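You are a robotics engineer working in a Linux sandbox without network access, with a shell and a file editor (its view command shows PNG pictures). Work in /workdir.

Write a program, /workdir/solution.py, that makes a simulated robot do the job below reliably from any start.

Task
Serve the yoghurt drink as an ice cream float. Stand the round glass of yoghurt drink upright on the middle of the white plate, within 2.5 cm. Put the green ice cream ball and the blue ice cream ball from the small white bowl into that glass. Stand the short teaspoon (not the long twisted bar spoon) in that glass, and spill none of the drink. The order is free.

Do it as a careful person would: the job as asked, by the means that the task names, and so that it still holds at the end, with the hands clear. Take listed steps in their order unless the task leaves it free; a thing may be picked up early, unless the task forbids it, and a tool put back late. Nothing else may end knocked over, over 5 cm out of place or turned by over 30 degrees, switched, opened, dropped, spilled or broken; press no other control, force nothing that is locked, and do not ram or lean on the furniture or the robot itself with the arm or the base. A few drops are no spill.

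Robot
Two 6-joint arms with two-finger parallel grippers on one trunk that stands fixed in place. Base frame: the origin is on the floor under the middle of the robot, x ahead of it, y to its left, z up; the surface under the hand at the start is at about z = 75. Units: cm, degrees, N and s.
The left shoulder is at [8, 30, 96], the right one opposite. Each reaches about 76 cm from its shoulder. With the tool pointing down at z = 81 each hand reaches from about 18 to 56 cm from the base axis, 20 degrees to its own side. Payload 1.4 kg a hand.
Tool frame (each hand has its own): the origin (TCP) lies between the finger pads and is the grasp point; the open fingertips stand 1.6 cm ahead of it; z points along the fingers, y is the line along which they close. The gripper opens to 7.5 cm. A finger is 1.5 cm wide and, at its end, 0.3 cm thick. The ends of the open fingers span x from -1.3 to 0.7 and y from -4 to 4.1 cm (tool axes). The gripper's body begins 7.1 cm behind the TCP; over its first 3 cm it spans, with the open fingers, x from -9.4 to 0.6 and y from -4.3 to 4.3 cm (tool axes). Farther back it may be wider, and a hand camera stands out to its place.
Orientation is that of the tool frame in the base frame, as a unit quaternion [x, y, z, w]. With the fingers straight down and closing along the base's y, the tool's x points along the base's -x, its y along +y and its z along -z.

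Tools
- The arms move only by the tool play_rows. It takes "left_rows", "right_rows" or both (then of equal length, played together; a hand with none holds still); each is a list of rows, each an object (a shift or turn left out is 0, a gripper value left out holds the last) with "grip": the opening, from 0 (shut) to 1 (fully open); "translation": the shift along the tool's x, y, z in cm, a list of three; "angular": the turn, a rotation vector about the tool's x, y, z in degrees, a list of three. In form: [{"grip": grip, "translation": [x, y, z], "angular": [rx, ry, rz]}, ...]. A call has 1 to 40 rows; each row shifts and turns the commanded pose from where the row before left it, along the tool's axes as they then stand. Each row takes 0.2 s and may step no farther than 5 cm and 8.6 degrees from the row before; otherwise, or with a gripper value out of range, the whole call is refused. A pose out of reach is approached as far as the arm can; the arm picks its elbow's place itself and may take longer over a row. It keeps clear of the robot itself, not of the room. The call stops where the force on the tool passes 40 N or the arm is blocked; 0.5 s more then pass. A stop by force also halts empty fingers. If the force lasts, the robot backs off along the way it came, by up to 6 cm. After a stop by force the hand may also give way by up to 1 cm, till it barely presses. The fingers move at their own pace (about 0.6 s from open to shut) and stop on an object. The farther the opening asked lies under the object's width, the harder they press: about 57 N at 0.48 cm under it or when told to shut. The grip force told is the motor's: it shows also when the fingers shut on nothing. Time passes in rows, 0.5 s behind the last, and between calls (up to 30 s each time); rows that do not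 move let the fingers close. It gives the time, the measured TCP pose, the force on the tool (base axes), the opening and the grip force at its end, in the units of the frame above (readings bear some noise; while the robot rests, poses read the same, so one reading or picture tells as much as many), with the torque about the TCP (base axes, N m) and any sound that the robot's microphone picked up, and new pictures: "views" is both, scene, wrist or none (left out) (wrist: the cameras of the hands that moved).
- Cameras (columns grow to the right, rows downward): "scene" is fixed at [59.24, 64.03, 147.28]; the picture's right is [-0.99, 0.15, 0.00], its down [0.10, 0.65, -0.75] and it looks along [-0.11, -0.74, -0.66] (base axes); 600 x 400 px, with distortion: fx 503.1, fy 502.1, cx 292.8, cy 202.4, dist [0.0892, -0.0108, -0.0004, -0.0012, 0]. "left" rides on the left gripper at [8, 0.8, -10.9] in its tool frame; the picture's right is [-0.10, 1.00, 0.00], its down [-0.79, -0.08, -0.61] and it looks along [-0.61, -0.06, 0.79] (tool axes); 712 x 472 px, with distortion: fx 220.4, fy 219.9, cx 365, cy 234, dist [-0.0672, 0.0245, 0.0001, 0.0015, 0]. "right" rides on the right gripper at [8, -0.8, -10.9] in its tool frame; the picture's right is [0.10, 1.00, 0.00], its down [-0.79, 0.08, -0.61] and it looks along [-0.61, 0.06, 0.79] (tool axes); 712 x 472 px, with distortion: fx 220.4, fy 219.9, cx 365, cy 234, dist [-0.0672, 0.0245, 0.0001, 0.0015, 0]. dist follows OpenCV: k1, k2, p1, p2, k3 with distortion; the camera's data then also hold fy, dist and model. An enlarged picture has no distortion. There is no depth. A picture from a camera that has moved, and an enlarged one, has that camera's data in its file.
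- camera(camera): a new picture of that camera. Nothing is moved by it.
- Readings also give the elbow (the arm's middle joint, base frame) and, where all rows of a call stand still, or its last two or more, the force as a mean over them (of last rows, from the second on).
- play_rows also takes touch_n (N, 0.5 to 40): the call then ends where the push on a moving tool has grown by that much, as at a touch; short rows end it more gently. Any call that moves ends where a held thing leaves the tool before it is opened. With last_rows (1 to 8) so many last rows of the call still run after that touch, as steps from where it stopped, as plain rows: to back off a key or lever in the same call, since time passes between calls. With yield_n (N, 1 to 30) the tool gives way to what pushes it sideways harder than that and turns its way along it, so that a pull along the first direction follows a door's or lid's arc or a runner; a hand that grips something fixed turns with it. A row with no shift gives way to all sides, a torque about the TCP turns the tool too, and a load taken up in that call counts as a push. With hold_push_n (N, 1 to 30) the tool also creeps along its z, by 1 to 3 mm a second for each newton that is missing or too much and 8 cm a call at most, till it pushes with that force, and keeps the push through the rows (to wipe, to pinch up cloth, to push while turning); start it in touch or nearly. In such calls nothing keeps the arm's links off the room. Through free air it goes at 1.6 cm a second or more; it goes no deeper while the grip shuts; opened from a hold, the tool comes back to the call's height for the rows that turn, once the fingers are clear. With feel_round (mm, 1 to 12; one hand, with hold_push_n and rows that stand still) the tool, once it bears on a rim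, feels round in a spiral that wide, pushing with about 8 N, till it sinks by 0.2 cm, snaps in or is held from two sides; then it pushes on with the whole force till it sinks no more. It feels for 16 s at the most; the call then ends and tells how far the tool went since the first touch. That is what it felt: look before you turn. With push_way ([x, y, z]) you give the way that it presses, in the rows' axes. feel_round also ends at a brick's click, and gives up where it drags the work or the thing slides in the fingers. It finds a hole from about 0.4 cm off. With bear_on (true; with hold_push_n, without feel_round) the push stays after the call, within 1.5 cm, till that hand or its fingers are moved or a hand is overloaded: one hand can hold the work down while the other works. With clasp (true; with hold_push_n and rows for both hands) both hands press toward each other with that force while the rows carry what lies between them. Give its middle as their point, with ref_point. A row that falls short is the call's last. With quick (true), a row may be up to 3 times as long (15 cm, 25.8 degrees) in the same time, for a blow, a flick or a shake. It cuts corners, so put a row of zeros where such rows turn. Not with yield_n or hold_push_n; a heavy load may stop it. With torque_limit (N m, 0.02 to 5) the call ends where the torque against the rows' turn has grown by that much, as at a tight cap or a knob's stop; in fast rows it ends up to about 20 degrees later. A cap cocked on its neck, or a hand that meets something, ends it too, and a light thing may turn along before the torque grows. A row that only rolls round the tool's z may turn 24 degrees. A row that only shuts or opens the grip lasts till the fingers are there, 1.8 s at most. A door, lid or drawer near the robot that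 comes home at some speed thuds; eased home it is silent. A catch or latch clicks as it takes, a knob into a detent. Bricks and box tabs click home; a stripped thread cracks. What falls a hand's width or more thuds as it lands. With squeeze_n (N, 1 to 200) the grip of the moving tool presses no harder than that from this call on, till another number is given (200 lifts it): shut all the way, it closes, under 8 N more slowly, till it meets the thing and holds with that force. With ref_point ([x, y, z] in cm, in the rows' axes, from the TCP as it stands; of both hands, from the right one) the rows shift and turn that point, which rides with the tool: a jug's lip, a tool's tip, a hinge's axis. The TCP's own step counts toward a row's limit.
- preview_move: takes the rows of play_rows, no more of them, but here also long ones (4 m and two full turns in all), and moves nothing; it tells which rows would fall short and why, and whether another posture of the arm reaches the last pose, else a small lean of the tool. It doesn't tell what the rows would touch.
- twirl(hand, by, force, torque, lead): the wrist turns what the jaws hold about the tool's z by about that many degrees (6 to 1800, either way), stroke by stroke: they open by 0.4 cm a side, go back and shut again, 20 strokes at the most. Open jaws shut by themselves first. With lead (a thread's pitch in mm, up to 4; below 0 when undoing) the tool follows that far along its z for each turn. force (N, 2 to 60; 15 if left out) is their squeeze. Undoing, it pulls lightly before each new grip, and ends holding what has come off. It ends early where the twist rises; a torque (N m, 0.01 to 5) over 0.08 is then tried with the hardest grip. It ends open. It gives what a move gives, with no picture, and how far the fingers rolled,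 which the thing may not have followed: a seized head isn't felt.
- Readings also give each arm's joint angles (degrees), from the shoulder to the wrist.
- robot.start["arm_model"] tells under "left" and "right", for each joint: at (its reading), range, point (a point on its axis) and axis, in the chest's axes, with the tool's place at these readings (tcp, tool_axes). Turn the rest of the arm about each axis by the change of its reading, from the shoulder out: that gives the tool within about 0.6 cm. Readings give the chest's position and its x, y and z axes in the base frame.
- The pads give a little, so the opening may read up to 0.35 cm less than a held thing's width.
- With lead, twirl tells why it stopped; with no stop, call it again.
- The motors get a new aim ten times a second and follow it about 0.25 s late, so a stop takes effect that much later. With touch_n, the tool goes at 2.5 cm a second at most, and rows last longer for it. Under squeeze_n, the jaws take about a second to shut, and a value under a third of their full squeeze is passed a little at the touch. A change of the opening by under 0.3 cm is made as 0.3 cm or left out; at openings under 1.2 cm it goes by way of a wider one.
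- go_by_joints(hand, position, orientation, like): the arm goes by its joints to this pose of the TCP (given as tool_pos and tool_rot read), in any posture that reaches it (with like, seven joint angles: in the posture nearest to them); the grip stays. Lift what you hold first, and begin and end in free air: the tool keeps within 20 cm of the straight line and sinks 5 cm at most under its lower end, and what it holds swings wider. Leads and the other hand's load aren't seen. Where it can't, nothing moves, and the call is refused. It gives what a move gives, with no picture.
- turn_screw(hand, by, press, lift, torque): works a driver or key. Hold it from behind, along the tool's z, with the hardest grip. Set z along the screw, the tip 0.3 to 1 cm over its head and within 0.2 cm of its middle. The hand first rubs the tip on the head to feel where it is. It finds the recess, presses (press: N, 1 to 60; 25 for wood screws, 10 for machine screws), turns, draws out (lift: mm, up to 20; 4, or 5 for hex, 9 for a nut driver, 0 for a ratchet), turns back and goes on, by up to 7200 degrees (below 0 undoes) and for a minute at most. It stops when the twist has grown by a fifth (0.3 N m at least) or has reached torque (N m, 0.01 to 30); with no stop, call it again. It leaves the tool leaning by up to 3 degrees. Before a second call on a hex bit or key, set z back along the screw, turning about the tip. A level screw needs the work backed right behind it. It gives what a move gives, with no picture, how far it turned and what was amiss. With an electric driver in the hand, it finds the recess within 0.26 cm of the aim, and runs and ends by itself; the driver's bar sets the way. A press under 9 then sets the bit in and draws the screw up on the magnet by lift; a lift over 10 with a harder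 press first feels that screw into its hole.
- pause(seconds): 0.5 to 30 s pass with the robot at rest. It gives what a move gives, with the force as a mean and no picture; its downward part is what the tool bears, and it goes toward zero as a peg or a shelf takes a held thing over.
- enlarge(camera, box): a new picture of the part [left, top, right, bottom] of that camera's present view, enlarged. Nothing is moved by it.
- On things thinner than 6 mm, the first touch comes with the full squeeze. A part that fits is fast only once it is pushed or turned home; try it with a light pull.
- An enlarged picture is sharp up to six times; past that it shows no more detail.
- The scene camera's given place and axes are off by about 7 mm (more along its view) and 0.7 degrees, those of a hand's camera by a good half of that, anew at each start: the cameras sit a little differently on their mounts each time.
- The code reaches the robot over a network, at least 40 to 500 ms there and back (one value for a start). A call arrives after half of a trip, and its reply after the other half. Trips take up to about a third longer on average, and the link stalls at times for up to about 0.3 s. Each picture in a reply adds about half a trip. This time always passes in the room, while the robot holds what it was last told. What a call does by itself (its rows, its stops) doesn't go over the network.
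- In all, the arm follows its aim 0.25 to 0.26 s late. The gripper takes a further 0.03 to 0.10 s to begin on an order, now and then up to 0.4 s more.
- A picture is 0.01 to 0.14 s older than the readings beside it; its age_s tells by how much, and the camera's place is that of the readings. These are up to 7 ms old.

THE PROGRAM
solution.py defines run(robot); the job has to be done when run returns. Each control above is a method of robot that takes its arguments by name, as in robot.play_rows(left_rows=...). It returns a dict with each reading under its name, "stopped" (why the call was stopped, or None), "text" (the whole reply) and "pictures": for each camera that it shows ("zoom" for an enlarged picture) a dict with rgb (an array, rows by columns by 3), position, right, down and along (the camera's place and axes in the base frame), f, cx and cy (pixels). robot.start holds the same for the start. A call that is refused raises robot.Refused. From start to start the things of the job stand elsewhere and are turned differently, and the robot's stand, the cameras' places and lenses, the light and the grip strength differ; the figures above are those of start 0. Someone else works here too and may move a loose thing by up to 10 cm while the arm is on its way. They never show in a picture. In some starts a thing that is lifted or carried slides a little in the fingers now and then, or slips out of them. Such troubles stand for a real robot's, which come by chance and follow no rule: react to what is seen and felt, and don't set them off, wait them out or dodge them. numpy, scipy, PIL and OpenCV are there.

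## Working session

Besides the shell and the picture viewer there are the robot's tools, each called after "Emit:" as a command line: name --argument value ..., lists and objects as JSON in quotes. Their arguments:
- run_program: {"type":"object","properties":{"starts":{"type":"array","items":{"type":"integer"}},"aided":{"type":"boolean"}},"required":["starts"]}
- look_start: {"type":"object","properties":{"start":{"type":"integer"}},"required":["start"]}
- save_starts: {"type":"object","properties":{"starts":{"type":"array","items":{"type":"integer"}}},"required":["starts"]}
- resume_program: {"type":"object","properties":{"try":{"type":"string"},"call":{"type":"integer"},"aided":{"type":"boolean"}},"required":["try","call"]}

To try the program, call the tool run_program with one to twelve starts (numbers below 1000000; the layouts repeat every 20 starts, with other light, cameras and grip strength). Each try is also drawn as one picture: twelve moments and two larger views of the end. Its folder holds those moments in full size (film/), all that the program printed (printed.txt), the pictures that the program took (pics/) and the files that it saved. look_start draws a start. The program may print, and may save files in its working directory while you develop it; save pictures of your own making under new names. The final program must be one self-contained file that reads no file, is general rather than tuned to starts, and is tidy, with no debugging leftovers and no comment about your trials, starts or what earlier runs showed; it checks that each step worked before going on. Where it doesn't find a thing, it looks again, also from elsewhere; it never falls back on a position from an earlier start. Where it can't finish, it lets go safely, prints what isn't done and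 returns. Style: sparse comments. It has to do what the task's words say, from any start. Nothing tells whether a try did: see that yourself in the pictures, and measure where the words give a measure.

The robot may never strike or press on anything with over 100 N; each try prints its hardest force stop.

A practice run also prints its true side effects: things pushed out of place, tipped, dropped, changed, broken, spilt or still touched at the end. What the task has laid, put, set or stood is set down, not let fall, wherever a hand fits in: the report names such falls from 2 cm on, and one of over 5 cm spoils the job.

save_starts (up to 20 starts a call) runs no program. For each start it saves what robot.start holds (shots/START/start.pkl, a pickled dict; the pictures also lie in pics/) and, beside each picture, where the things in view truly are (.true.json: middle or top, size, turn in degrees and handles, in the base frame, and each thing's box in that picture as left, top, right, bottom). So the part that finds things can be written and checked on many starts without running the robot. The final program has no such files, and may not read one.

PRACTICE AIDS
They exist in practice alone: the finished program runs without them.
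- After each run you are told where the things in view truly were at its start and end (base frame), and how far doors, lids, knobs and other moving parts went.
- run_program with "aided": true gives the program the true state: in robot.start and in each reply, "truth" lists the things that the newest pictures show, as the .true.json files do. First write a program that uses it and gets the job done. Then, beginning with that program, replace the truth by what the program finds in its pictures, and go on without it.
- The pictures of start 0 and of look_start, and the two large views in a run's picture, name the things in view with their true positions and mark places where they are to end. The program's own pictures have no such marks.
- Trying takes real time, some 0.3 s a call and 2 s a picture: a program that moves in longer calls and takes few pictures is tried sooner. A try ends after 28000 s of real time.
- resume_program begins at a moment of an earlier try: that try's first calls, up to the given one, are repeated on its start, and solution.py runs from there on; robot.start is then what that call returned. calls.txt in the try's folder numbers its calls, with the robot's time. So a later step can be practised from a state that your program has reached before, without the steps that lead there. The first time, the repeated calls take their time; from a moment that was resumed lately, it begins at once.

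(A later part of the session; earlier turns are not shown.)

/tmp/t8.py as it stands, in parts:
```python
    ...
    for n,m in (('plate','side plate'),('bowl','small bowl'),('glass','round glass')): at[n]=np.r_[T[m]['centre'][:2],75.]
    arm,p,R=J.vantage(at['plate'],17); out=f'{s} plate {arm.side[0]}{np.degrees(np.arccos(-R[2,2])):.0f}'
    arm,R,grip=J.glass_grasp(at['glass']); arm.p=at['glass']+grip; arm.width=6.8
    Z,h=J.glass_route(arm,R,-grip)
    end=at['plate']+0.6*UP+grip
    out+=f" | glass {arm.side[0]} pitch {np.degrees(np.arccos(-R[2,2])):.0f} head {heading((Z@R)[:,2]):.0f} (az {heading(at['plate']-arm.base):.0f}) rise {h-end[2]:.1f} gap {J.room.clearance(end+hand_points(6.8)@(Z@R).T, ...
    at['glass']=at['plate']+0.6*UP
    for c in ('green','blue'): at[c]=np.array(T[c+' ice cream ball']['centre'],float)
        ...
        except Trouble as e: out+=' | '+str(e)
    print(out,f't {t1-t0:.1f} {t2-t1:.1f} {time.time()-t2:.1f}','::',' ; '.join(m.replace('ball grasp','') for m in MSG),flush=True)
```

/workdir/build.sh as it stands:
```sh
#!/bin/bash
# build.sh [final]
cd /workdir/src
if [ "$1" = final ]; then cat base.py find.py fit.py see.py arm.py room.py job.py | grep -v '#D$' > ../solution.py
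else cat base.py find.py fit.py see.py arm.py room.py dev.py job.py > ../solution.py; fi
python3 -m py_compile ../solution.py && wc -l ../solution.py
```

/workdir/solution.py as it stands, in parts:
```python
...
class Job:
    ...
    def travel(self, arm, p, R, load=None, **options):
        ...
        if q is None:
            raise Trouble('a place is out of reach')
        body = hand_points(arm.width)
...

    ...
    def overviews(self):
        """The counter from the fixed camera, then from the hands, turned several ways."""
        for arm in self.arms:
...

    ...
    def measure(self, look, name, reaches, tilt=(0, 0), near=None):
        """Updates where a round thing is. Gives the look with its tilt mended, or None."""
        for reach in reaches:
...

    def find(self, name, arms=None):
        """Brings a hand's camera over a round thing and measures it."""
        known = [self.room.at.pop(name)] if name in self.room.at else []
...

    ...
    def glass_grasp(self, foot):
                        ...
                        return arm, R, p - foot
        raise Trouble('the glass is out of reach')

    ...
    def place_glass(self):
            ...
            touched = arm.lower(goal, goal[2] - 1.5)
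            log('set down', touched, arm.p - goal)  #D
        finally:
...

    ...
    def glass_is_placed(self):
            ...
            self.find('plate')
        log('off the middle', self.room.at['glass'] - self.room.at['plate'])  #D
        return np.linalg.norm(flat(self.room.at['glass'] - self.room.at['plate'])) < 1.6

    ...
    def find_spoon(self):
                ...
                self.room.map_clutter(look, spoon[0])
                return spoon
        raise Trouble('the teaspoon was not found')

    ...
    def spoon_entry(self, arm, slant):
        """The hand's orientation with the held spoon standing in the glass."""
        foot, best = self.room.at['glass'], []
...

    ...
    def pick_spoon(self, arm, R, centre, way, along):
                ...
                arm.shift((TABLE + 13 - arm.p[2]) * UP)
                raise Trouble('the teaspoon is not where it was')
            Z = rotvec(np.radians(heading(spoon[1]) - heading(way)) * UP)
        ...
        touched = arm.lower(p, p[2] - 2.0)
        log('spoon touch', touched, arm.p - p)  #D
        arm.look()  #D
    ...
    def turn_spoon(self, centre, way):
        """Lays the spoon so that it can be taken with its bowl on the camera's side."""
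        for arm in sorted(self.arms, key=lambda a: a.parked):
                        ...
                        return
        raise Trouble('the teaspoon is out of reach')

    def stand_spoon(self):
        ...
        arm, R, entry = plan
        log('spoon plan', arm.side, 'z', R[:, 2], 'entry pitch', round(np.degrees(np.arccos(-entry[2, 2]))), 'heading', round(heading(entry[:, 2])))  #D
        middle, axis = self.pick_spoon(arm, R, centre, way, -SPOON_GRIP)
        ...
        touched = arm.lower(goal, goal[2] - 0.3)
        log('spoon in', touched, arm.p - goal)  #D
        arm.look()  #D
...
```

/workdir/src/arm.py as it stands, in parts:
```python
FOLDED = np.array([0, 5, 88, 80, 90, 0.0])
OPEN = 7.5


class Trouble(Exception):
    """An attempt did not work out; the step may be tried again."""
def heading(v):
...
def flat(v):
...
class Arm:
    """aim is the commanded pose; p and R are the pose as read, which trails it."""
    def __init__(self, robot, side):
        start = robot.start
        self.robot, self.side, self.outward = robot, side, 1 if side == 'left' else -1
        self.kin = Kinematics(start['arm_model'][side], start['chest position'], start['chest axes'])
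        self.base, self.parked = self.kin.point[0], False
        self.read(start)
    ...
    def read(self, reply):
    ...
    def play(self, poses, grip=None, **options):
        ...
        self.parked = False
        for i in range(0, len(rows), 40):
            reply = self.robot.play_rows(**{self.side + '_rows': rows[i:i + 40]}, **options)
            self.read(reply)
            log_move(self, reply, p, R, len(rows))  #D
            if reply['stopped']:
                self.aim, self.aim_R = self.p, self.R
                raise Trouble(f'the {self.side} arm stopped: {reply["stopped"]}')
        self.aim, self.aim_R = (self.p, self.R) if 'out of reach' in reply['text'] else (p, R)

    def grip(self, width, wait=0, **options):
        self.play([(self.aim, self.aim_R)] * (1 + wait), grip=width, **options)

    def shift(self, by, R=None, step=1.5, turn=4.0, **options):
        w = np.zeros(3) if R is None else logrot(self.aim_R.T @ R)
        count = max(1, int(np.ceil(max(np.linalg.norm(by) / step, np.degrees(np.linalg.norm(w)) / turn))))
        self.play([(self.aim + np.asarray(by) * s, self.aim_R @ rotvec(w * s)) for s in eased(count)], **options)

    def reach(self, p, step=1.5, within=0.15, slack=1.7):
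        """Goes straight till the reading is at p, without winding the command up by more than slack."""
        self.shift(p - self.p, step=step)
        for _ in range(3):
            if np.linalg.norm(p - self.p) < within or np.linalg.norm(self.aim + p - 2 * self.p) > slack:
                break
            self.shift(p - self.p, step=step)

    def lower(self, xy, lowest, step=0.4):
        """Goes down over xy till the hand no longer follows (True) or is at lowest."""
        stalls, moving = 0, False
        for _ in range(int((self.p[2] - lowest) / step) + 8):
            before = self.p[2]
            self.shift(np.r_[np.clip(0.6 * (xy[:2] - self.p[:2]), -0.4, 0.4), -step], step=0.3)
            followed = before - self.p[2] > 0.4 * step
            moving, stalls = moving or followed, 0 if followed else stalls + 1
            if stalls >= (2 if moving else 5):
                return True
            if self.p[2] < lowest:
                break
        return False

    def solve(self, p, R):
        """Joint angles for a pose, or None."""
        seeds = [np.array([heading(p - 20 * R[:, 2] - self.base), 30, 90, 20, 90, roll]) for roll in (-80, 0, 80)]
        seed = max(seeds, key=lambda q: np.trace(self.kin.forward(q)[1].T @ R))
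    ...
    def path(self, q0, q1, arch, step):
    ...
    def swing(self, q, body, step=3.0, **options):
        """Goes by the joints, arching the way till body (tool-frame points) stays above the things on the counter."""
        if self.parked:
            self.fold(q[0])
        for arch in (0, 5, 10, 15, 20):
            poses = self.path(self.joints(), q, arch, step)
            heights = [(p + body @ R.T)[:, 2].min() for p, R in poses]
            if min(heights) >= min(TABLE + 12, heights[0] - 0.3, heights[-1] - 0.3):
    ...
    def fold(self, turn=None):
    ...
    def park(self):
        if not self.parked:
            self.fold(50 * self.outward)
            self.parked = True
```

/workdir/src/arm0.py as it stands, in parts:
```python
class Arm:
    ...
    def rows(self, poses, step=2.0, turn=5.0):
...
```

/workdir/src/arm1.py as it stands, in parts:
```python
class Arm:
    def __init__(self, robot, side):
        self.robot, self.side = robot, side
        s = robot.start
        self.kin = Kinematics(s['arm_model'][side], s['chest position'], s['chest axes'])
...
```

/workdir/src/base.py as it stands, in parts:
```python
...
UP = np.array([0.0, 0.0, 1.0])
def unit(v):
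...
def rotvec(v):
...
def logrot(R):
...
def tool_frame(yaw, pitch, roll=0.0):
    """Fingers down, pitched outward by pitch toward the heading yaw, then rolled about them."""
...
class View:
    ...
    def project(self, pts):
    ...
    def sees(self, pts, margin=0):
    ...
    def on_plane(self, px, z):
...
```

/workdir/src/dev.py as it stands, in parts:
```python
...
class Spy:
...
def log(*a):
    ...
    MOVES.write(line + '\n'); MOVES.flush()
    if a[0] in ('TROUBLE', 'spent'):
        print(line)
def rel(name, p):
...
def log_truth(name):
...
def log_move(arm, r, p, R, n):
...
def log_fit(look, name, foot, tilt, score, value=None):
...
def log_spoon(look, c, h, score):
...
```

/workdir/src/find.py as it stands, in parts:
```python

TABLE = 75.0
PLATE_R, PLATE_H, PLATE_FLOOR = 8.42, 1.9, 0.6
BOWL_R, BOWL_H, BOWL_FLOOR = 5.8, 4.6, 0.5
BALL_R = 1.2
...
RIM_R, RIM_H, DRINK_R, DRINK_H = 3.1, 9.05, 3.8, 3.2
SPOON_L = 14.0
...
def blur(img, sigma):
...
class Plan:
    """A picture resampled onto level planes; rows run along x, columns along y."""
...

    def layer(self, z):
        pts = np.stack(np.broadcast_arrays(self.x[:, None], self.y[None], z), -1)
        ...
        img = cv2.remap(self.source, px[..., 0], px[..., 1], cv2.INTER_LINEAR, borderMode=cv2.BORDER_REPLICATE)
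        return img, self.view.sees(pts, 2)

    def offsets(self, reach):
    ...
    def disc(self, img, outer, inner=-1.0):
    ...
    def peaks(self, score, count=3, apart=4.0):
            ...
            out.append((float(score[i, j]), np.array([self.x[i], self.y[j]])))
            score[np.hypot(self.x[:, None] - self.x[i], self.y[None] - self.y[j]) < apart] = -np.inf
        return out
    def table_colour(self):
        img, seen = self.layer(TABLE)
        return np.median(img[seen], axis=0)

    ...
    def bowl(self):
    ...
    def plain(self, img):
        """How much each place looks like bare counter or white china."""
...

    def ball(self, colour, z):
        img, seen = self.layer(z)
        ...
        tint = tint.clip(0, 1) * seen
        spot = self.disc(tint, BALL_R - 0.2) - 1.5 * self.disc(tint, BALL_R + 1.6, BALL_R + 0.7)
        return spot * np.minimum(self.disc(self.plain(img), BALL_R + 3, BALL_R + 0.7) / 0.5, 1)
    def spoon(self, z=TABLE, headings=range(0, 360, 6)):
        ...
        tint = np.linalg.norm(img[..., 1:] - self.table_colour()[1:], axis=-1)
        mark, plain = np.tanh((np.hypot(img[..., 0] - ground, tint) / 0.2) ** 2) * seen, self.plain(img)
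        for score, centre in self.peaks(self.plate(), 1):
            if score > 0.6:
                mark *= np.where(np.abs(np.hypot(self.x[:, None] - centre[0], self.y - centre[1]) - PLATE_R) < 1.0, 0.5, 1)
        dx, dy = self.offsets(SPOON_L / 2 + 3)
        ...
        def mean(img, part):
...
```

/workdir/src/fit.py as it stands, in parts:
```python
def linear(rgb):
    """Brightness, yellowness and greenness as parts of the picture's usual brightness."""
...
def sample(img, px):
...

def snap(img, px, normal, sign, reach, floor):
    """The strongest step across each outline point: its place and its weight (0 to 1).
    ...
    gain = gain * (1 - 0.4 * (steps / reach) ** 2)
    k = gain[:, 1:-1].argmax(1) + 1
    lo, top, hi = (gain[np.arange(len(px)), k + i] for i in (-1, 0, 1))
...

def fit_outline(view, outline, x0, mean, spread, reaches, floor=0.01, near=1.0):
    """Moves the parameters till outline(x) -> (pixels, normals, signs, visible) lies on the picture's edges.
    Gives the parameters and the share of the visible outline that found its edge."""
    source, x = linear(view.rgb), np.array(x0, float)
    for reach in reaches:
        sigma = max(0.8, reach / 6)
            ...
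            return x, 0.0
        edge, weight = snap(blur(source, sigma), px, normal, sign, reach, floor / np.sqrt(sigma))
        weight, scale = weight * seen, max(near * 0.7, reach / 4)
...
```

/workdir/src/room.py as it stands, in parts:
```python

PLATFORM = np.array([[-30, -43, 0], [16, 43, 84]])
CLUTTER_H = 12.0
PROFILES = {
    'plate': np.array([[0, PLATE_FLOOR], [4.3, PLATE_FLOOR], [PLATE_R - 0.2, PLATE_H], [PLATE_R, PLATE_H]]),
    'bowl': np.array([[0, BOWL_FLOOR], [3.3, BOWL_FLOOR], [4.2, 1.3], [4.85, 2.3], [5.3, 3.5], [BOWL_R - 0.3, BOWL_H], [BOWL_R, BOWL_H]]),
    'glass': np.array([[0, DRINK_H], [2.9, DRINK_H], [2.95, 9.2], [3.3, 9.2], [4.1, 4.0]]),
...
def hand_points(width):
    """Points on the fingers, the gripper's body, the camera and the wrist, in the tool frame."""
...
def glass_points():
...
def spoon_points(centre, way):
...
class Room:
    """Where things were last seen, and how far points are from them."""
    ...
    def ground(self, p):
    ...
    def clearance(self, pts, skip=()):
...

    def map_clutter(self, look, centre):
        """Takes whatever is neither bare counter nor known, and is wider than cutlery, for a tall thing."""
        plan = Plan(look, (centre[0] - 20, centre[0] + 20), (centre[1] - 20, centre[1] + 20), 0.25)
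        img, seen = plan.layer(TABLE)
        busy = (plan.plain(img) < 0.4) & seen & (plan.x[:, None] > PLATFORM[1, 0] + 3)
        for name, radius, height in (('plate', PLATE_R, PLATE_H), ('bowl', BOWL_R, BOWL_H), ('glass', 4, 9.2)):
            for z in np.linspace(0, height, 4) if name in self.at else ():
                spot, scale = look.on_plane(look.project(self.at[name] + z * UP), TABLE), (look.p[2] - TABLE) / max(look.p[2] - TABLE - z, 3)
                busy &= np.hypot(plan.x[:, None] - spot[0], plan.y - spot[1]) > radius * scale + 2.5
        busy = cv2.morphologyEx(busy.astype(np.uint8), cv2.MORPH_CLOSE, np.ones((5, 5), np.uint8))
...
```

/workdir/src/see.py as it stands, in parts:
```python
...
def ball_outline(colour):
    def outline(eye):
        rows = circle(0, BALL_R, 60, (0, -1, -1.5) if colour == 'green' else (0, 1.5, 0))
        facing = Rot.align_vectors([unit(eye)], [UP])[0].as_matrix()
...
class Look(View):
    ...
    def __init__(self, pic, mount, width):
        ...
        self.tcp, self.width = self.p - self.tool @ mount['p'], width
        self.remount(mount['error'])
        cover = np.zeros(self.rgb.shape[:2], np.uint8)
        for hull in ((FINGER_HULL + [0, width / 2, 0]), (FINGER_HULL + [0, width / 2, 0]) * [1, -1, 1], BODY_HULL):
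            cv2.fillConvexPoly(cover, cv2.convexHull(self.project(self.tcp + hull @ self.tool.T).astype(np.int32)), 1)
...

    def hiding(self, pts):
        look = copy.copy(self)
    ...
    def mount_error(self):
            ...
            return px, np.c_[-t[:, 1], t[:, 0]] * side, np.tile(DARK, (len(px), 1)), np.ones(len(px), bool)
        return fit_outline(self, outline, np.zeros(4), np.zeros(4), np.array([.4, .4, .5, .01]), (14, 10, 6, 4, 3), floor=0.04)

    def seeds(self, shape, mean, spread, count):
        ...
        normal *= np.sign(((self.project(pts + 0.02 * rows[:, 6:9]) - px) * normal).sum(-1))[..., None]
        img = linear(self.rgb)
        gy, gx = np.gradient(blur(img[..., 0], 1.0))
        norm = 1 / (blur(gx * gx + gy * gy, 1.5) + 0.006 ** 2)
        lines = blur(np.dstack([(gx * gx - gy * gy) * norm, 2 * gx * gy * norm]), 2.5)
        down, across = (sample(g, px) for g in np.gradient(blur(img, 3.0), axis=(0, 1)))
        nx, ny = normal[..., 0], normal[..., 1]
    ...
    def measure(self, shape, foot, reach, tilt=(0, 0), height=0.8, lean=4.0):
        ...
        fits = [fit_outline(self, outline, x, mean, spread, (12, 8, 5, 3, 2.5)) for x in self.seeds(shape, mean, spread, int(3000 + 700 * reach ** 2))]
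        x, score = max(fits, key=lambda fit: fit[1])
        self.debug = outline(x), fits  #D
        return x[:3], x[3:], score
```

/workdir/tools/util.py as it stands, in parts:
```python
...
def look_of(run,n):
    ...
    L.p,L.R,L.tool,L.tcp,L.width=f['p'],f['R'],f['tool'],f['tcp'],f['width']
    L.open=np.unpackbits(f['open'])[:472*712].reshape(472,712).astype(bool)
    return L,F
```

View /tmp/a.png

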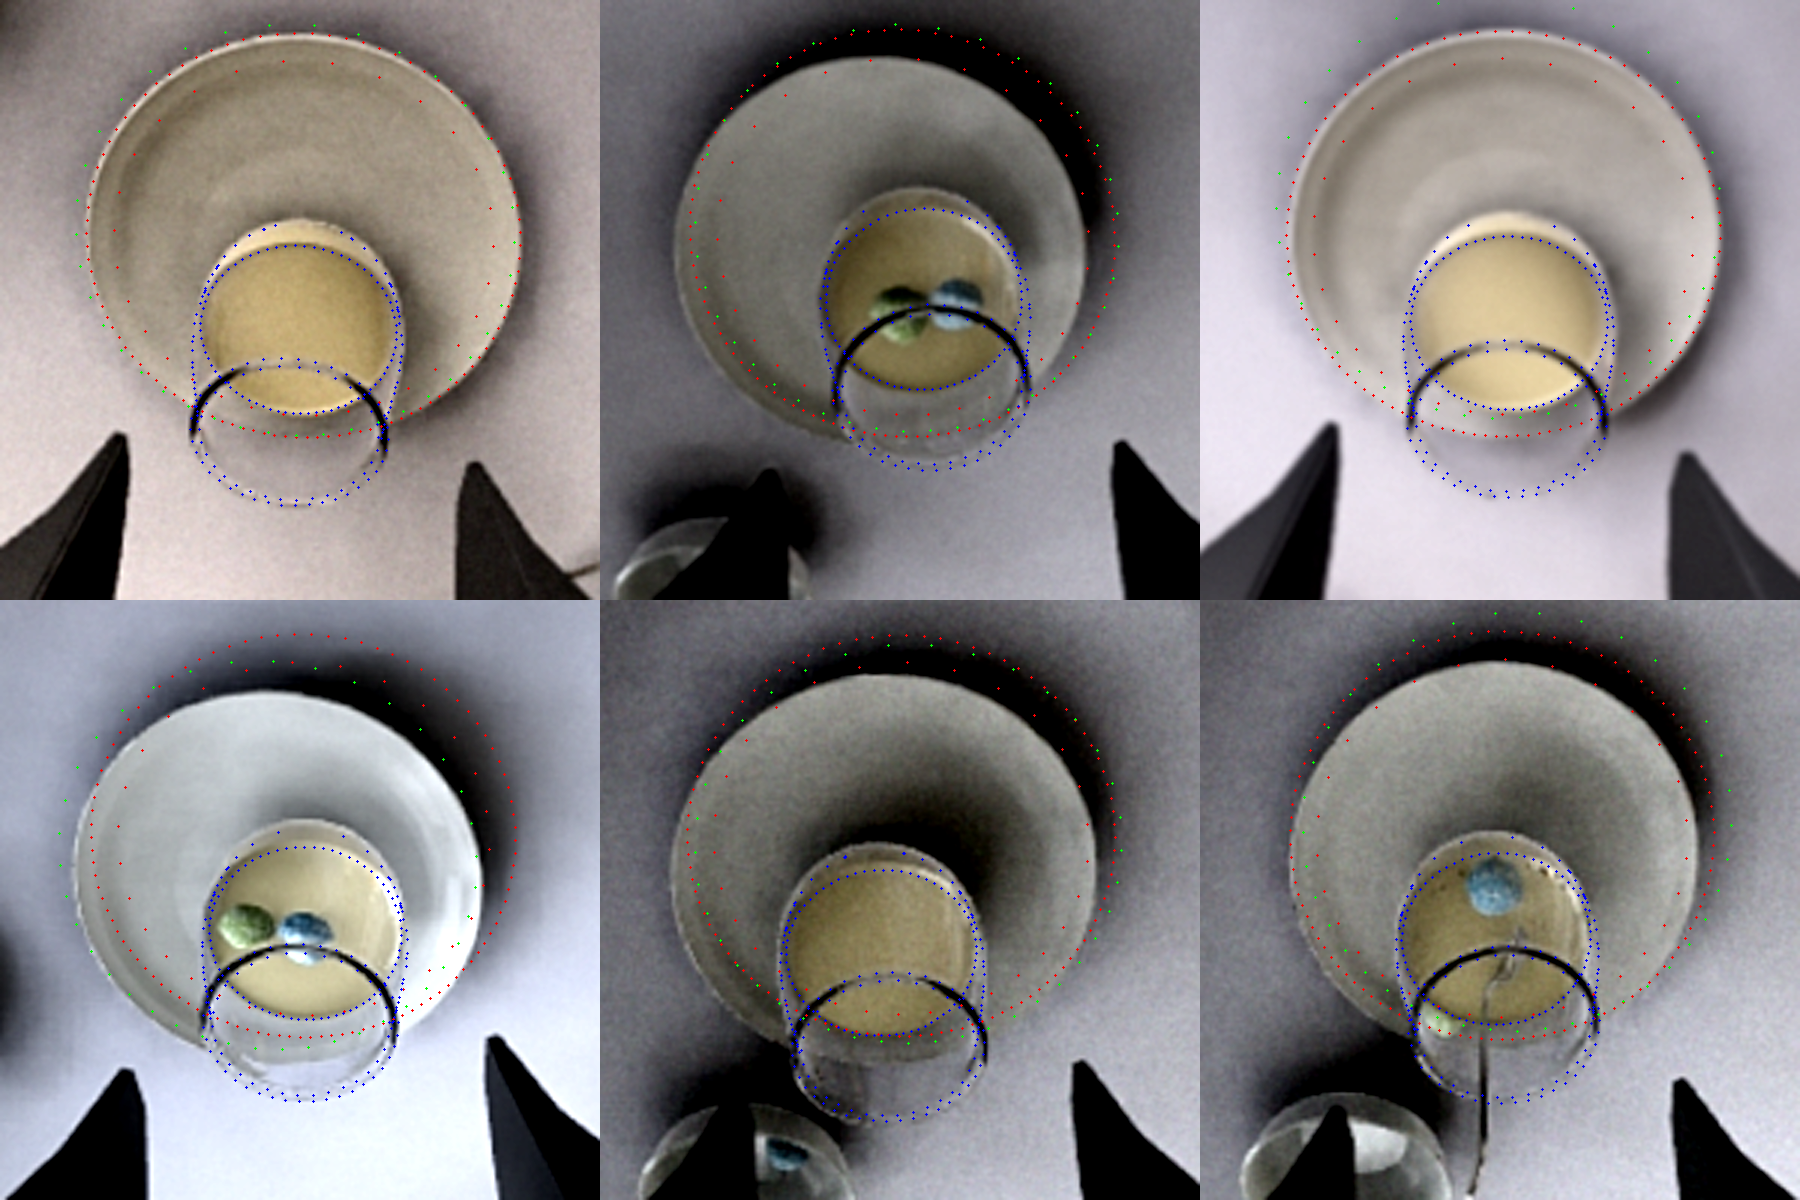

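```bash
cd /workdir && python3 - <<'E'
p='src/fit.py'; s=open(p).read()
old=s[s.index("def snap("):s.index("    k = gain[:, 1:-1]")]
new='''def snap(sharp, soft, px, normal, sign, reach, floor):
    """The strongest step across each outline point that is no soft shadow: its place and its weight (0 to 1).

    sign holds the expected change of each channel along the normal; all zeros takes any step."""
    steps = np.linspace(-reach, reach, 2 * int(np.ceil(2 * reach)) + 1)
    along = np.stack([-normal[:, 1], normal[:, 0]], -1)
    line = px[:, None] + normal[:, None] * steps[None, :, None]

    def rise(img, shifts):
        slope = np.gradient(sum(sample(img, line + k * along[:, None]) for k in shifts) / len(shifts), steps, axis=1)
        return np.where(sign.any(axis=1)[:, None], np.einsum('nsc,nc->ns', slope, sign), np.linalg.norm(slope, axis=2)).clip(0)
    gain = (rise(sharp, (-3, -1.5, 0, 1.5, 3)) - rise(soft, (0,))).clip(0) * (1 - 0.4 * (steps / reach) ** 2)
'''
s=s.replace(old,new)
s=s.replace("snap(blur(source, sigma), px, normal, sign, reach, floor / np.sqrt(sigma))","snap(view.smoothed(sigma), view.smoothed(2 * sigma + 2.5), px, normal, sign, reach, floor / np.sqrt(sigma))")
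s=s.replace("    source, x = linear(view.rgb), np.array(x0, float)\n","    x = np.array(x0, float)\n")
s=s.replace("floor=0.01, near","floor=0.007, near")
open(p,'w').write(s)
p='src/see.py'; s=open(p).read()
s=s.replace("        self.remount(mount['error'])\n","        self.remount(mount['error'])\n        self.blurs = {}\n")
s=s.replace("    def hiding(self, pts):","""    def smoothed(self, sigma):
        if sigma not in self.blurs:
            self.blurs[sigma] = blur(linear(self.rgb), sigma)
        return self.blurs[sigma]

    def hiding(self, pts):""")
s=s.replace("(14, 10, 6, 4, 3), floor=0.04)","(14, 10, 6, 4, 3), floor=0.028)")
s=s.replace("""        img = linear(self.rgb)
        gy, gx = np.gradient(blur(img[..., 0], 1.0))
        norm = 1 / (blur(gx * gx + gy * gy, 1.5) + 0.006 ** 2)
""","""        gy, gx = np.gradient(self.smoothed(1.0)[..., 0])
        norm = 1 / (blur(gx * gx + gy * gy, 3.0) + 0.006 ** 2)
""").replace("np.gradient(blur(img, 3.0), axis=(0, 1))","np.gradient(self.smoothed(3.0), axis=(0, 1))")
s=s.replace("rows = circle(0, BALL_R, 60,","rows = circle(0, BALL_R - 0.07, 60,")
open(p,'w').write(s)
p='tools/util.py'; s=open(p).read()
s=s.replace("    L.open=np.unpackbits","    L.blurs={}\n    L.open=np.unpackbits")
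open(p,'w').write(s)
E
cat > /tmp/t14.py <<'E'
import sys; sys.path.insert(0,'/workdir/tools')
from util import *
import time
mods('find','fit','see','arm','room')
SH={'plate': plate_outline, 'bowl': bowl_outline, 'glass': glass_outline}
rng=np.random.default_rng(1)
for run in sys.argv[1:]:
    A=pickle.load(open(f'/workdir/runs/{run}/fits.pkl','rb'))
    st=pickle.load(open(f'/workdir/shots/{run.split("start")[1]}/start.pkl','rb'))
    for side in ('left','right'):
        v=View(st['pictures'][side]); R=Rot.from_quat(st[side+'_tool_rot']).as_matrix(); p=np.array(st[side+'_tool_pos'])
        print(side,Look(st['pictures'][side],dict(p=R.T@(v.p-p),R=R.T@v.R,error=np.zeros(4)),7.5).mount_error())
    for i,f in enumerate(A):
        if f['name'] not in SH: continue
        L,F=look_of(run,f['n']); L.open=np.unpackbits(f['open'])[:472*712].reshape(472,712).astype(bool)
        T=f['truth'][f['name']]; tr=np.r_[T['centre'][:2],T['foot_top_z'][0]]; t0=time.time()
        c,t,s=L.measure(SH[f['name']],f['foot']+np.r_[rng.normal(size=2)*1.2,0],2.0); t0=time.time()-t0
        c2,t2,s2=L.measure(SH[f['name']],f['foot']+np.r_[unit(rng.normal(size=2))*9,0],1.5)
        out=f"{run[9:]} {f['n']} {f['name']} old {f['foot']-tr} {np.degrees(f['tilt']).round(1)} {f['score']:.2f} new {c-tr} {np.degrees(t).round(1)} {s:.2f} t={t0:.1f} | wrong {s2:.2f} {np.linalg.norm(c2-c):.1f}"
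        if f['name']=='plate' and A[i-1]['n']==f['n']:
            g=A[i-1]; c,t,s=L.measure(plate_outline,g['foot']-0.6*UP,1.5,g['tilt'],height=0.3,lean=1.0)
            out+=f" | off {(g['foot']-c)[:2]} {s:.2f} true {(np.array(f['truth']['glass']['centre'])-T['centre'])[:2]}"
        print(out,flush=True)
E
(python3 /tmp/t14.py 010_start3 > /tmp/o0 2>&1 &) ; python3 /tmp/t14.py 010_start17 010_start4 > /tmp/o1 2>&1; cat /tmp/o0 /tmp/o1
```

```text
left (array([-0.08, -0.  , -0.05, -0.  ]), 0.939702341074878)
right (array([0.13, 0.41, 0.15, 0.  ]), 0.9225035751249274)
3 8 plate old [ 0.06 -0.22  0.07] [-1.2 -0.2] 0.77 new [ 0.07 -0.2   0.09] [-1.2 -0.2] 0.78 t=0.6 | wrong 0.18 4.6
3 10 glass old [-0.33 -0.58  0.31] [-3.4 -0.1] 0.72 new [-0.35 -0.6   0.38] [-3.4 -0.3] 0.70 t=0.8 | wrong 0.41 6.1
3 14 glass old [-0.27 -0.42  0.41] [-3.6 -0.4] 0.75 new [-0.26 -0.43  0.41] [-3.6 -0.4] 0.72 t=0.7 | wrong 0.40 11.4
3 18 glass old [-0.3  -0.14  0.46] [-3.6 -0.4] 0.76 new [-0.3  -0.14  0.46] [-3.6 -0.4] 0.73 t=0.8 | wrong 0.32 8.7
3 21 glass old [-0.18  0.    0.43] [-3.4 -0.5] 0.79 new [-0.18  0.01  0.43] [-3.3 -0.5] 0.76 t=0.8 | wrong 0.28 9.1
3 23 glass old [-0.26  0.02  0.48] [-3.4 -0.5] 0.77 new [-0.27  0.02  0.48] [-3.4 -0.4] 0.74 t=0.7 | wrong 0.54 8.4
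3 32 plate old [-0.28  0.14  0.55] [-3.1 -1.5] 0.73 new [-0.18  0.36  0.08] [-4.9 -1.9] 0.57 t=0.6 | wrong 0.38 8.4
3 48 glass old [-0.03 -0.36  0.31] [-1.1 -0.1] 0.67 new [-0.13 -0.47  0.61] [-1.  -0.4] 0.66 t=0.8 | wrong 0.12 8.8
3 48 plate old [-0.18 -0.16 -0.01] [0.  0.6] 0.79 new [-0.31 -0.01 -0.04] [-0.7  1. ] 0.79 t=0.6 | wrong 0.29 8.4 | off [0.84 0.84] 0.78 true [0.9 1. ]
3 50 bowl old [ 0.1  -0.46  0.05] [-2.3 -1. ] 0.58 new [ 0.09 -0.73 -0.1 ] [-3.4 -0.3] 0.59 t=0.5 | wrong 0.23 10.4
3 52 bowl old [-0.22 -0.35 -0.12] [-1.3  0.6] 0.75 new [-0.25 -0.34 -0.13] [-1.3  0.8] 0.74 t=0.5 | wrong 0.19 5.0
3 55 bowl old [-0.3  -0.34  0.14] [ 1.3 -0.2] 0.64 new [-0.31 -0.35  0.16] [ 1.4 -0.2] 0.61 t=0.6 | wrong 0.18 10.9
3 65 glass old [-0.34 -0.06  0.67] [-1.1 -0.4] 0.66 new [-0.37 -0.08  0.73] [-1.  -0.4] 0.63 t=0.8 | wrong 0.16 6.5
3 68 glass old [-0.4  -0.05  0.59] [-0.7 -0.2] 0.65 new [-0.41 -0.09  0.62] [-0.8 -0.3] 0.62 t=0.7 | wrong 0.15 6.4
3 75 bowl old [-0.2   0.   -0.01] [-0.3 -0. ] 0.56 new [-0.19  0.05 -0.02] [ 0. -0.] 0.54 t=0.6 | wrong 0.21 10.7
3 77 bowl old [-0.4   0.11 -0.14] [-0.5  1.8] 0.60 new [-0.38  0.19 -0.15] [0.1 1.6] 0.59 t=0.6 | wrong 0.33 10.8
3 82 bowl old [-0.2   0.3  -0.22] [-0.6  0.6] 0.55 new [-0.3   0.08 -0.02] [-0.  -0.1] 0.51 t=0.5 | wrong 0.32 10.8
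3 90 glass old [-0.31 -0.04  0.52] [-1.  -0.3] 0.65 new [-0.8  -0.27  0.63] [-2.  2.] 0.61 t=0.7 | wrong 0.13 9.8
3 95 glass old [-0.4  -0.16  0.6 ] [-1.4  0.4] 0.68 new [-0.43 -0.2   0.67] [-1.5  0.4] 0.64 t=1.2 | wrong 0.21 8.4
3 120 glass old [-0.74  0.09  0.46] [ 3.5 -0.6] 0.66 new [-0.69  0.01  0.36] [ 3.3 -0.7] 0.60 t=0.8 | wrong 0.23 10.9
3 120 plate old [-1.53  1.33  0.09] [3.2 1. ] 0.59 new [-0.37 -0.37  0.01] [ 3.1 -2. ] 0.79 t=0.5 | wrong 0.32 5.4 | off [0.67 1.45] 0.78 true [0.9 1. ]
left (array([0.55, 0.19, 0.06, 0.  ]), 0.9279494360722572)
right (array([ 0.56,  0.25, -0.46, -0.  ]), 0.9446769665405078)
17 8 plate old [-0.69  0.59  0.46] [ 7.7 -2. ] 0.61 new [-0.46 -1.08  0.31] [ 4.1 -2. ] 0.79 t=0.6 | wrong 0.52 3.3
17 10 glass old [-0.6  -0.36  1.13] [2.  3.1] 0.77 new [-0.72 -0.46  1.4 ] [1.1 2.8] 0.75 t=0.8 | wrong 0.33 5.2
17 15 glass old [-0.42 -0.53  1.32] [1.5 2.8] 0.75 new [-0.43 -0.53  1.33] [1.5 2.8] 0.74 t=0.7 | wrong 0.42 8.4
17 17 glass old [-0.24 -0.27  1.37] [1.4 2.9] 0.76 new [-0.24 -0.26  1.37] [1.5 2.8] 0.75 t=0.8 | wrong 0.40 5.8
17 19 glass old [-0.    0.02  1.38] [1.6 2.9] 0.75 new [-0.    0.02  1.38] [1.6 2.9] 0.73 t=0.8 | wrong 0.26 9.2
17 25 glass old [0.23 0.11 1.39] [1.6 3.1] 0.77 new [0.23 0.12 1.39] [1.7 3. ] 0.75 t=0.8 | wrong 0.51 9.0
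17 33 plate old [-0.54 -0.96  1.48] [2.5 1.6] 0.64 new [-0.73 -1.12  1.48] [2.3 2.5] 0.65 t=0.5 | wrong 0.42 7.5
17 35 plate old [-0.67 -1.11  1.39] [2.7 2.5] 0.72 new [-0.67 -1.12  1.39] [2.7 2.5] 0.71 t=0.5 | wrong 0.45 7.3
17 48 glass old [-0.77 -1.24 -0.28] [ 4.9 -0.6] 0.65 new [-0.8  -1.18 -0.15] [ 4.9 -0.7] 0.61 t=0.8 | wrong 0.20 6.2
17 48 plate old [-0.78 -1.42  2.05] [-4.3 -0.5] 0.61 new [-0.41 -1.34  0.45] [ 3.6 -2.6] 0.78 t=0.5 | wrong 0.21 5.3 | off [ 0.37 -1.12] 0.70 true [ 0.3 -1. ]
17 52 bowl old [ 0.18 -0.02  0.37] [ 2.2 -1.4] 0.63 new [ 0.09 -0.05  0.4 ] [ 2.1 -0.9] 0.60 t=0.6 | wrong 0.24 5.5
17 54 bowl old [ 0.27 -0.42  0.05] [-0.1 -1. ] 0.74 new [ 0.23 -0.44 -0.  ] [-0.3 -0.7] 0.73 t=0.6 | wrong 0.20 4.9
17 57 bowl old [ 0.01 -0.3   0.02] [0.9 0.8] 0.69 new [ 0.01 -0.31  0.03] [0.9 0.7] 0.66 t=0.6 | wrong 0.17 3.6
17 67 glass old [ 0.17 -0.36 -0.09] [-0.4  0.6] 0.65 new [ 0.19 -0.27 -0.04] [0.3 0.4] 0.62 t=0.8 | wrong 0.19 4.9
17 69 glass old [ 0.24 -0.25 -0.18] [-0.3  0.7] 0.64 new [ 0.31 -0.14 -0.2 ] [0.1 0.4] 0.61 t=0.8 | wrong 0.24 6.5
17 76 bowl old [-0.01 -0.15 -0.03] [1. 0.] 0.56 new [ 0.39 -0.4   0.14] [ 0.1 -1.5] 0.57 t=0.7 | wrong 0.24 10.6
17 78 bowl old [-0.19 -0.06 -0.26] [0.1 1.8] 0.57 new [-0.2  -0.05 -0.26] [0.2 1.9] 0.54 t=0.6 | wrong 0.36 10.3
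17 81 bowl old [ 0.01 -0.12 -0.16] [1.2 0.3] 0.57 new [ 0.01 -0.12 -0.16] [1.2 0.4] 0.55 t=0.5 | wrong 0.28 9.0
17 88 glass old [ 0.27  0.15 -0.23] [0.2 0.5] 0.60 new [ 0.32  0.21 -0.32] [0.2 0.5] 0.63 t=0.9 | wrong 0.32 6.6
17 90 glass old [ 0.27  0.05 -0.2 ] [0.  0.5] 0.60 new [ 0.18 -0.08 -0.  ] [0.2 0.4] 0.60 t=0.8 | wrong 0.31 4.6
17 115 glass old [-1.32 -0.61  1.51] [3.9 3.2] 0.69 new [-1.36 -0.56  1.61] [3.7 3.1] 0.66 t=0.7 | wrong 0.31 5.8
17 118 glass old [-0.98 -1.14  1.39] [3.  2.9] 0.64 new [-0.96 -1.2   1.34] [3.  2.9] 0.61 t=0.8 | wrong 0.21 8.6
17 142 glass old [-1.26 -0.83  0.67] [4.8 0.1] 0.65 new [-1.17 -0.93  0.24] [5.3 0.4] 0.64 t=0.7 | wrong 0.15 10.0
17 142 plate old [-0.44 -1.8   2.19] [-5.1 -2.5] 0.66 new [-0.92 -2.08  1.91] [-0.5 -0.7] 0.64 t=0.5 | wrong 0.39 6.5 | off [ 0.05 -0.76] 0.81 true [ 0.5 -1.1]
left (array([-0.46,  0.33,  0.54,  0.  ]), 0.8926346815747681)
right (array([-0.03, -0.19,  0.18,  0.  ]), 0.8897150965467318)
4 7 plate old [-0.39  1.34 -0.01] [-1.6  3.2] 0.70 new [-0.73  0.62 -0.06] [-3.8  4.2] 0.73 t=0.5 | wrong 0.08 5.9
4 9 glass old [-0.11 -0.1   0.88] [-2.8  3.7] 0.71 new [-0.22 -0.    0.98] [-2.3  3.8] 0.67 t=0.7 | wrong 0.32 8.8
4 11 glass old [-0.23 -0.06  1.26] [-1.9  2.8] 0.72 new [-0.27 -0.08  1.33] [-1.9  2.6] 0.68 t=0.8 | wrong 0.16 10.6
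4 14 glass old [-0.21  0.24  1.22] [-2.   3.1] 0.70 new [-0.21  0.24  1.21] [-1.9  3.1] 0.65 t=0.7 | wrong 0.26 9.5
4 19 glass old [0.04 0.3  1.42] [-2.2  2.9] 0.74 new [0.04 0.3  1.42] [-2.2  2.9] 0.70 t=0.7 | wrong 0.46 8.5
4 22 glass old [0.36 0.37 1.32] [-2.1  3.2] 0.71 new [0.39 0.4  1.3 ] [-1.9  3.1] 0.67 t=0.7 | wrong 0.23 10.1
4 29 plate old [-0.12  1.07  1.09] [-2.2  3. ] 0.76 new [-0.12  1.07  1.1 ] [-2.2  3. ] 0.74 t=0.5 | wrong 0.08 9.7
4 43 glass old [-0.18  0.74  0.26] [-2.6  2.3] 0.67 new [-0.24  0.66  0.5 ] [-2.7  1.9] 0.64 t=0.7 | wrong 0.24 5.8
4 43 plate old [-0.57  0.66 -0.17] [-1.   1.4] 0.77 new [-0.39  0.52 -0.16] [-3.9  3.2] 0.76 t=0.5 | wrong 0.22 6.9 | off [0.67 1.02] 0.73 true [0.7 1. ]
4 45 bowl old [0.27 0.51 0.67] [-0.2  0.1] 0.60 new [0.16 0.63 0.75] [0.6 0.5] 0.57 t=0.5 | wrong 0.19 5.1
4 47 bowl old [0.21 0.33 0.06] [-2.3  0.3] 0.69 new [-0.01  0.28 -0.09] [-2.7  2. ] 0.70 t=0.5 | wrong 0.15 4.8
4 52 bowl old [-0.08  0.38 -0.08] [-0.6  2.1] 0.67 new [-0.08  0.37 -0.06] [-0.4  2.2] 0.64 t=0.5 | wrong 0.09 11.2
4 62 glass old [-0.2   0.79  0.74] [-2.3  1.8] 0.66 new [-0.24  0.74  0.85] [-2.4  1.8] 0.60 t=0.7 | wrong 0.05 10.2
4 67 glass old [-0.26  0.69  0.68] [-2.2  1.8] 0.64 new [-0.29  0.65  0.75] [-2.3  1.8] 0.60 t=0.6 | wrong 0.07 10.2
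4 77 bowl old [0.19 0.64 0.53] [0.  0.6] 0.61 new [0.12 0.52 0.61] [-0.6  1.1] 0.58 t=0.5 | wrong 0.15 5.0
4 79 bowl old [0.24 0.55 0.14] [-0.4  2.3] 0.60 new [0.19 0.64 0.12] [0.  2.6] 0.57 t=0.6 | wrong 0.15 10.7
4 82 bowl old [0.15 0.36 0.13] [-0.9  3.5] 0.54 new [0.15 0.36 0.13] [-0.9  3.5] 0.51 t=0.6 | wrong 0.07 8.5
4 90 glass old [-0.36  0.62  0.93] [-2.8  2.3] 0.66 new [-0.37  0.6   1.02] [-2.8  2.2] 0.61 t=0.6 | wrong 0.26 5.8
4 95 glass old [-0.32  0.71  0.68] [-2.6  2.8] 0.70 new [-0.34  0.7   0.73] [-2.6  2.7] 0.64 t=0.7 | wrong 0.11 6.8
4 135 glass old [-0.19 -0.47  0.38] [2.  3.3] 0.69 new [ 0.18 -0.57  0.19] [2.3 2.3] 0.62 t=0.7 | wrong 0.23 5.0
4 135 plate old [-0.49  1.02 -0.22] [-1.6 -0.1] 0.53 new [ 0.   -1.08  0.47] [-0.6  2.2] 0.78 t=0.5 | wrong 0.09 8.4 | off [0.6  1.01] 0.67 true [0.7 1. ]
```

```bash
cd /workdir && cp src/job.py src/job_v1.py.bak && python3 - <<'E'
p='src/arm.py'; s=open(p).read()
s=s.replace("OPEN = 7.5\n","OPEN = 7.5\nWIDTHS = {'glass': (5.5, 7.35), 'green': (1.0, 2.9), 'blue': (1.0, 2.9), 'spoon': (0.09, 2.9)}\n")
s=s.replace("""        self.robot, self.side, self.outward = robot, side, 1 if side == 'left' else -1
""","""        self.robot, self.side = robot, side
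""")
s=s.replace("self.base, self.parked = self.kin.point[0], False","self.base, self.parked, self.held, self.took = self.kin.point[0], False, None, None")
old=s[s.index("        for i in range(0, len(rows), 40):"):s.index("    def grip(")]
new='''        for i in range(0, len(rows), 40):
            try:
                reply = self.robot.play_rows(**{self.side + '_rows': rows[i:i + 40]}, **options)
            except self.robot.Refused as refusal:
                raise self.halt(f'was refused a move: {refusal}')
            self.read(reply)
            log_move(self, reply, p, R, len(rows))  #D
            if reply['stopped']:
                raise self.halt(f'stopped: {reply["stopped"]}')
            if self.held and not self.holds(self.held):
                raise self.halt('lost its load')
        self.aim, self.aim_R = p, R
        if 'out of reach' in reply['text'] and self.held != 'glass':
            if np.linalg.norm(p - self.p) > 2.5 or np.linalg.norm(logrot(R.T @ self.R)) > 0.15:
                raise self.halt('fell short')
            self.aim, self.aim_R = self.p, self.R

    def halt(self, why):
        self.read(self.robot.pause(seconds=1.0))
        self.aim, self.aim_R = self.p, self.R
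        return Trouble(f'the {self.side} arm {why}')

    def holds(self, name):
        return WIDTHS[name][0] < self.width < WIDTHS[name][1]

    def seize(self, name, squeeze):
        self.grip(0, wait=5, squeeze_n=squeeze)
        if not self.holds(name):
            raise Trouble(f'{TITLES[name]} was missed')
        self.held, self.took = name, (self.p, self.R)

    def release(self, by):
        self.held = None
        self.grip(self.width + by, wait=3)

    def rise(self, height=13.0):
        if self.p[2] < TABLE + height - 1:
            self.shift((TABLE + height - self.p[2]) * UP, step=1.0)

'''
s=s.replace(old,new)
s=s.replace("""        seeds = [np.array([heading(p - 20 * R[:, 2] - self.base), 30, 90, 20, 90, roll]) for roll in (-80, 0, 80)]""",
"""        turn = heading(p - 20 * R[:, 2] - self.base) * self.kin.axis[0, 2]
        seeds = [np.array([turn, 30, 90, 20, 90, roll]) for roll in (-80, 0, 80)]""")
s=s.replace("""        if self.parked:
            self.fold(q[0])
""","""        if self.parked:
            self.fold(q[0])
        if np.linalg.norm(self.aim - self.p) > 2:
            self.aim, self.aim_R = self.p, self.R
""")
s=s.replace("self.fold(50 * self.outward)","self.fold(-50)")
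s=s.replace("class Trouble(Exception):","""TITLES = {'glass': 'the glass', 'green': 'the green ball', 'blue': 'the blue ball', 'spoon': 'the teaspoon', 'plate': 'the plate', 'bowl': 'the bowl'}


class Trouble(Exception):""").replace("(0.09, 2.9)}\n\n\nTITLES","(0.09, 2.9)}\nTITLES")
open(p,'w').write(s)

p='src/room.py'; s=open(p).read()
s=s.replace("PLATFORM = np.array([[-30, -43, 0], [16, 43, 84]])\nCLUTTER_H = 12.0","CLUTTER_H = 11.0")
s=s.replace("[3.3, BOWL_FLOOR], [4.2, 1.3], [4.85, 2.3], [5.3, 3.5], [BOWL_R - 0.3, BOWL_H]","[3.2, BOWL_FLOOR], [3.7, 1.3], [4.5, 2.3], [5.1, 3.5], [BOWL_R - 0.35, BOWL_H]")
s=s.replace("def map_clutter(self, look, centre):","def map_clutter(self, look, centre, way):")
s=s.replace("neither bare counter nor known, and is wider than cutlery, for a tall thing","neither bare counter nor known round the spoon for a tall thing")
s=s.replace("        for name, radius, height in (('plate'","""        for spot in spoon_points(centre, way):
            busy &= np.hypot(plan.x[:, None] - spot[0], plan.y - spot[1]) > 2.0
        for name, radius, height in (('plate'""")
open(p,'w').write(s)

p='src/find.py'; s=open(p).read()
s=s.replace("TABLE = 75.0\n","TABLE = 75.0\nPLATFORM = np.array([[-30, -43, 0], [16, 43, 84]])\n")
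s=s.replace("""        return img, self.view.sees(pts, 2)
""","""        eye = self.view.p
        overhead = pts + (eye - pts) * np.clip((PLATFORM[1, 2] - z) / (eye[2] - z), 0, 1)
        hidden = (np.minimum(pts[..., 0] + 1, overhead[..., 0]) < PLATFORM[1, 0]) & (np.abs(pts[..., 1]) < PLATFORM[1, 1])
        return img, self.view.sees(pts, 2) & ~hidden
""")
old=s[s.index("    def ball(self, colour, z):"):s.index("        spot = self.disc(tint")]
new='''    def tint(self, colour, z):
        img, seen = self.layer(z)
        d = img - self.table_colour()
        cold, warm = d[..., 2] - d[..., 1] / 2, d[..., 1] + 2 * d[..., 2] / 3
        tint = np.minimum(cold / 0.06, warm / 0.2) if colour == 'green' else np.minimum(cold / 0.15, -d[..., 1] / 0.15)
        return tint.clip(0, 1) * seen

    def ball(self, colour, z):
        img, tint = self.layer(z)[0], self.tint(colour, z)
'''
s=s.replace(old,new)
s=s.replace("* seen, self.plain(img)\n","* seen, np.where(seen, self.plain(img), 0.75)\n")
s=s.replace("        return np.median(img[seen], axis=0)","        return np.median(img[seen] if seen.any() else self.source.reshape(-1, 3), axis=0)")
s=s.replace("""    def layer(self, z):""","""    @classmethod
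    def around(cls, view, centre, reach, cell):
        return cls(view, (centre[0] - reach, centre[0] + reach), (centre[1] - reach, centre[1] + reach), cell)

    def distance(self, centre):
        return np.hypot(self.x[:, None] - centre[0], self.y - centre[1])

    def layer(self, z):""")
s=s.replace("score[np.hypot(self.x[:, None] - self.x[i], self.y[None] - self.y[j]) < apart] = -np.inf","score[self.distance(out[-1][1]) < apart] = -np.inf")
s=s.replace("np.abs(np.hypot(self.x[:, None] - centre[0], self.y - centre[1]) - PLATE_R)","np.abs(self.distance(centre) - PLATE_R)")
open(p,'w').write(s)
p='src/room.py'; s=open(p).read()
s=s.replace("np.hypot(plan.x[:, None] - spot[0], plan.y - spot[1])","plan.distance(spot)").replace("Plan(look, (centre[0] - 20, centre[0] + 20), (centre[1] - 20, centre[1] + 20), 0.25)","Plan.around(look, centre, 20, 0.25)")
open(p,'w').write(s)

p='src/see.py'; s=open(p).read()
s=s.replace("""        x, score = max(fits, key=lambda fit: fit[1])
""","""        x, score = max(((x, score - 0.01 * max((((x - mean) / spread) ** 2).sum() - 6, 0)) for x, score in fits), key=lambda fit: fit[1])
""")
s+='''
    def afloat(self, colour, foot):
        """How clearly a ball shows on the drink."""
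        plan = Plan.around(self, foot, 14, 0.1)
        return float(plan.disc(plan.tint(colour, foot[2] + DRINK_H + 0.4), 0.7)[plan.distance(foot) < 2.9].max())

    def handle(self, foot):
        """How clearly a thin rod rises out of the glass."""
        rng, z = np.random.default_rng(0), np.linspace(6.0, 13.0, 29)
        a, r = rng.uniform(0, 2 * np.pi, (2, 6000)), np.sqrt(rng.uniform(size=(2, 6000))) * [[2.6], [3.1]]
        low, high = np.stack([r * np.cos(a), r * np.sin(a), 0 * r + [[DRINK_H], [RIM_H]]], -1) + foot
        pts = low[:, None] + (high - low)[:, None] * ((z - DRINK_H) / (RIM_H - DRINK_H))[:, None]
        px, seen, img = self.project(pts), self.sees(pts, 6), self.smoothed(0.8)
        t = unit(px[:, -1] - px[:, 0])
        normal, middle = np.c_[t[:, 1], -t[:, 0]][:, None], sample(img, px)
        left, right = (middle - sample(img, px + side * normal) for side in (4.5, -4.5))
        ridge = np.tanh(np.sqrt((left * right).sum(-1).clip(0)) / 0.07) * seen
        share = [ridge[:, part].sum(1) / np.maximum(seen[:, part].sum(1), 0.7 * part.sum()) for part in (z < RIM_H, z > RIM_H + 0.5)]
        return float((np.minimum(share[0] + 0.2, share[1]) * (np.linalg.norm(px[:, -1] - px[:, 0], axis=1) > 25)).max())
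'''
open(p,'w').write(s)
E
cat > src/job.py <<'E'


SHAPES = {'plate': plate_outline, 'bowl': bowl_outline, 'glass': glass_outline}
LIKELY = {'plate': 0.48, 'bowl': 0.42, 'glass': 0.5}
SURE = {'plate': 0.64, 'bowl': 0.52, 'glass': 0.58}
BALLS = ('green', 'blue')
GLASS_GRIP_H = 7.25
BALL_IN_HAND, BALL_OPENING = np.array([-0.1, 0, 0.9]), 3.6
SPOON_GRIP, SPOON_OPENING, TIP_CORNER = 3.7, 3.2, np.array([-0.6, 0, 1.6])
TRIES = 6


def turn_by(degrees):
    return rotvec(np.radians(degrees) * UP)


def apart(a, b):
    return np.linalg.norm(flat(a - b))


class HeldGlass:
    """The glass's foot and axis in the tool frame, and the hand's unread tilt."""

    def __init__(self, arm, look, foot):
        self.arm, self.origin = arm, foot
        self.note(look, foot)
        self.unread = look.tool.T @ arm.R

    def note(self, look, foot):
        self.foot, self.axis = look.tool.T @ (foot - look.tcp), look.tool.T @ UP

    def follow(self, look):
        tilt = np.cross(look.tool @ self.axis, UP)[:2]
        foot, tilt, score = look.measure(glass_outline, look.tcp + look.tilted(tilt).tool @ self.foot, 0.8, tilt)
        log_fit(look, 'glass', foot, tilt, score)  #D
        if score > LIKELY['glass']:
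            self.note(look.tilted(tilt), foot)
            log('held', self.foot, self.axis)  #D

    def upright(self, yaw):
        """For a heading of the hand: its orientation as read, and the way from it to the foot."""
        R = rotvec(np.cross(self.arm.R @ self.axis, UP)) @ self.arm.R
        R = turn_by(yaw - heading((R @ self.unread)[:, 2])) @ R
        return R @ self.unread, R @ self.foot


class Job:
    def __init__(self, robot):
        self.robot, self.room = robot, Room()
        self.arms = [Arm(robot, 'right'), Arm(robot, 'left')]
        self.scene_error = np.zeros(3)
        self.last_seen, self.lifted, self.changed = {}, set(), False

    def take(self, arm):
        for other in self.arms:
            if other is not arm:
                other.park()
        return arm

    def travel(self, arm, p, R, load=None, **options):
        q = arm.solve(p, R)
        if q is None:
            raise Trouble('a place is out of reach')
        body = hand_points(arm.width)
        self.take(arm).swing(q, body if load is None else np.vstack([body, load]), **options)

    def seize(self, arm, name, squeeze):
        self.changed = True
        arm.seize(name, squeeze)
        self.lifted.add(name)

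    def deliver(self, arm, action, put_back=None):
        """Tries action for as long as the hand has its load; failing that, puts the load back."""
        name = arm.held
        for attempt in [action] * 3 + [put_back or (lambda: self.put_back(arm))] * 2:
            try:
                return attempt()
            except Trouble as trouble:
                print(f'{TITLES[name]} is not there yet: {trouble}')
                log('trouble', trouble)  #D
                if not (arm.held and arm.holds(name)):
                    arm.held, self.last_seen[name] = None, flat(arm.p) + TABLE * UP
                    return None
        arm.lower(arm.p, TABLE, step=0.8)
        arm.release(1.5)

    def put_back(self, arm):
        p, R = arm.took
        arm.rise(22 if arm.held == 'spoon' else 13)
        self.travel(arm, p + 9 * UP, R)
        arm.reach(p + 1.5 * UP, step=0.8)
        arm.lower(p, p[2] - 0.5)
        arm.release(1.2)

    # Finding things

    def scene(self):
        return View(self.robot.camera(camera='scene')['pictures']['scene'])

    def overviews(self):
        """The counter from the fixed camera, then from the hands, turned several ways."""
        for arm in self.arms:
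            arm.park()
        yield self.scene()
        for turn in (35, 0, 65):
            for arm in self.arms:
                self.take(arm).fold(turn)
                yield arm.look()

    def guesses(self, name):
        for view in self.overviews():
            by_hand = isinstance(view, Look)
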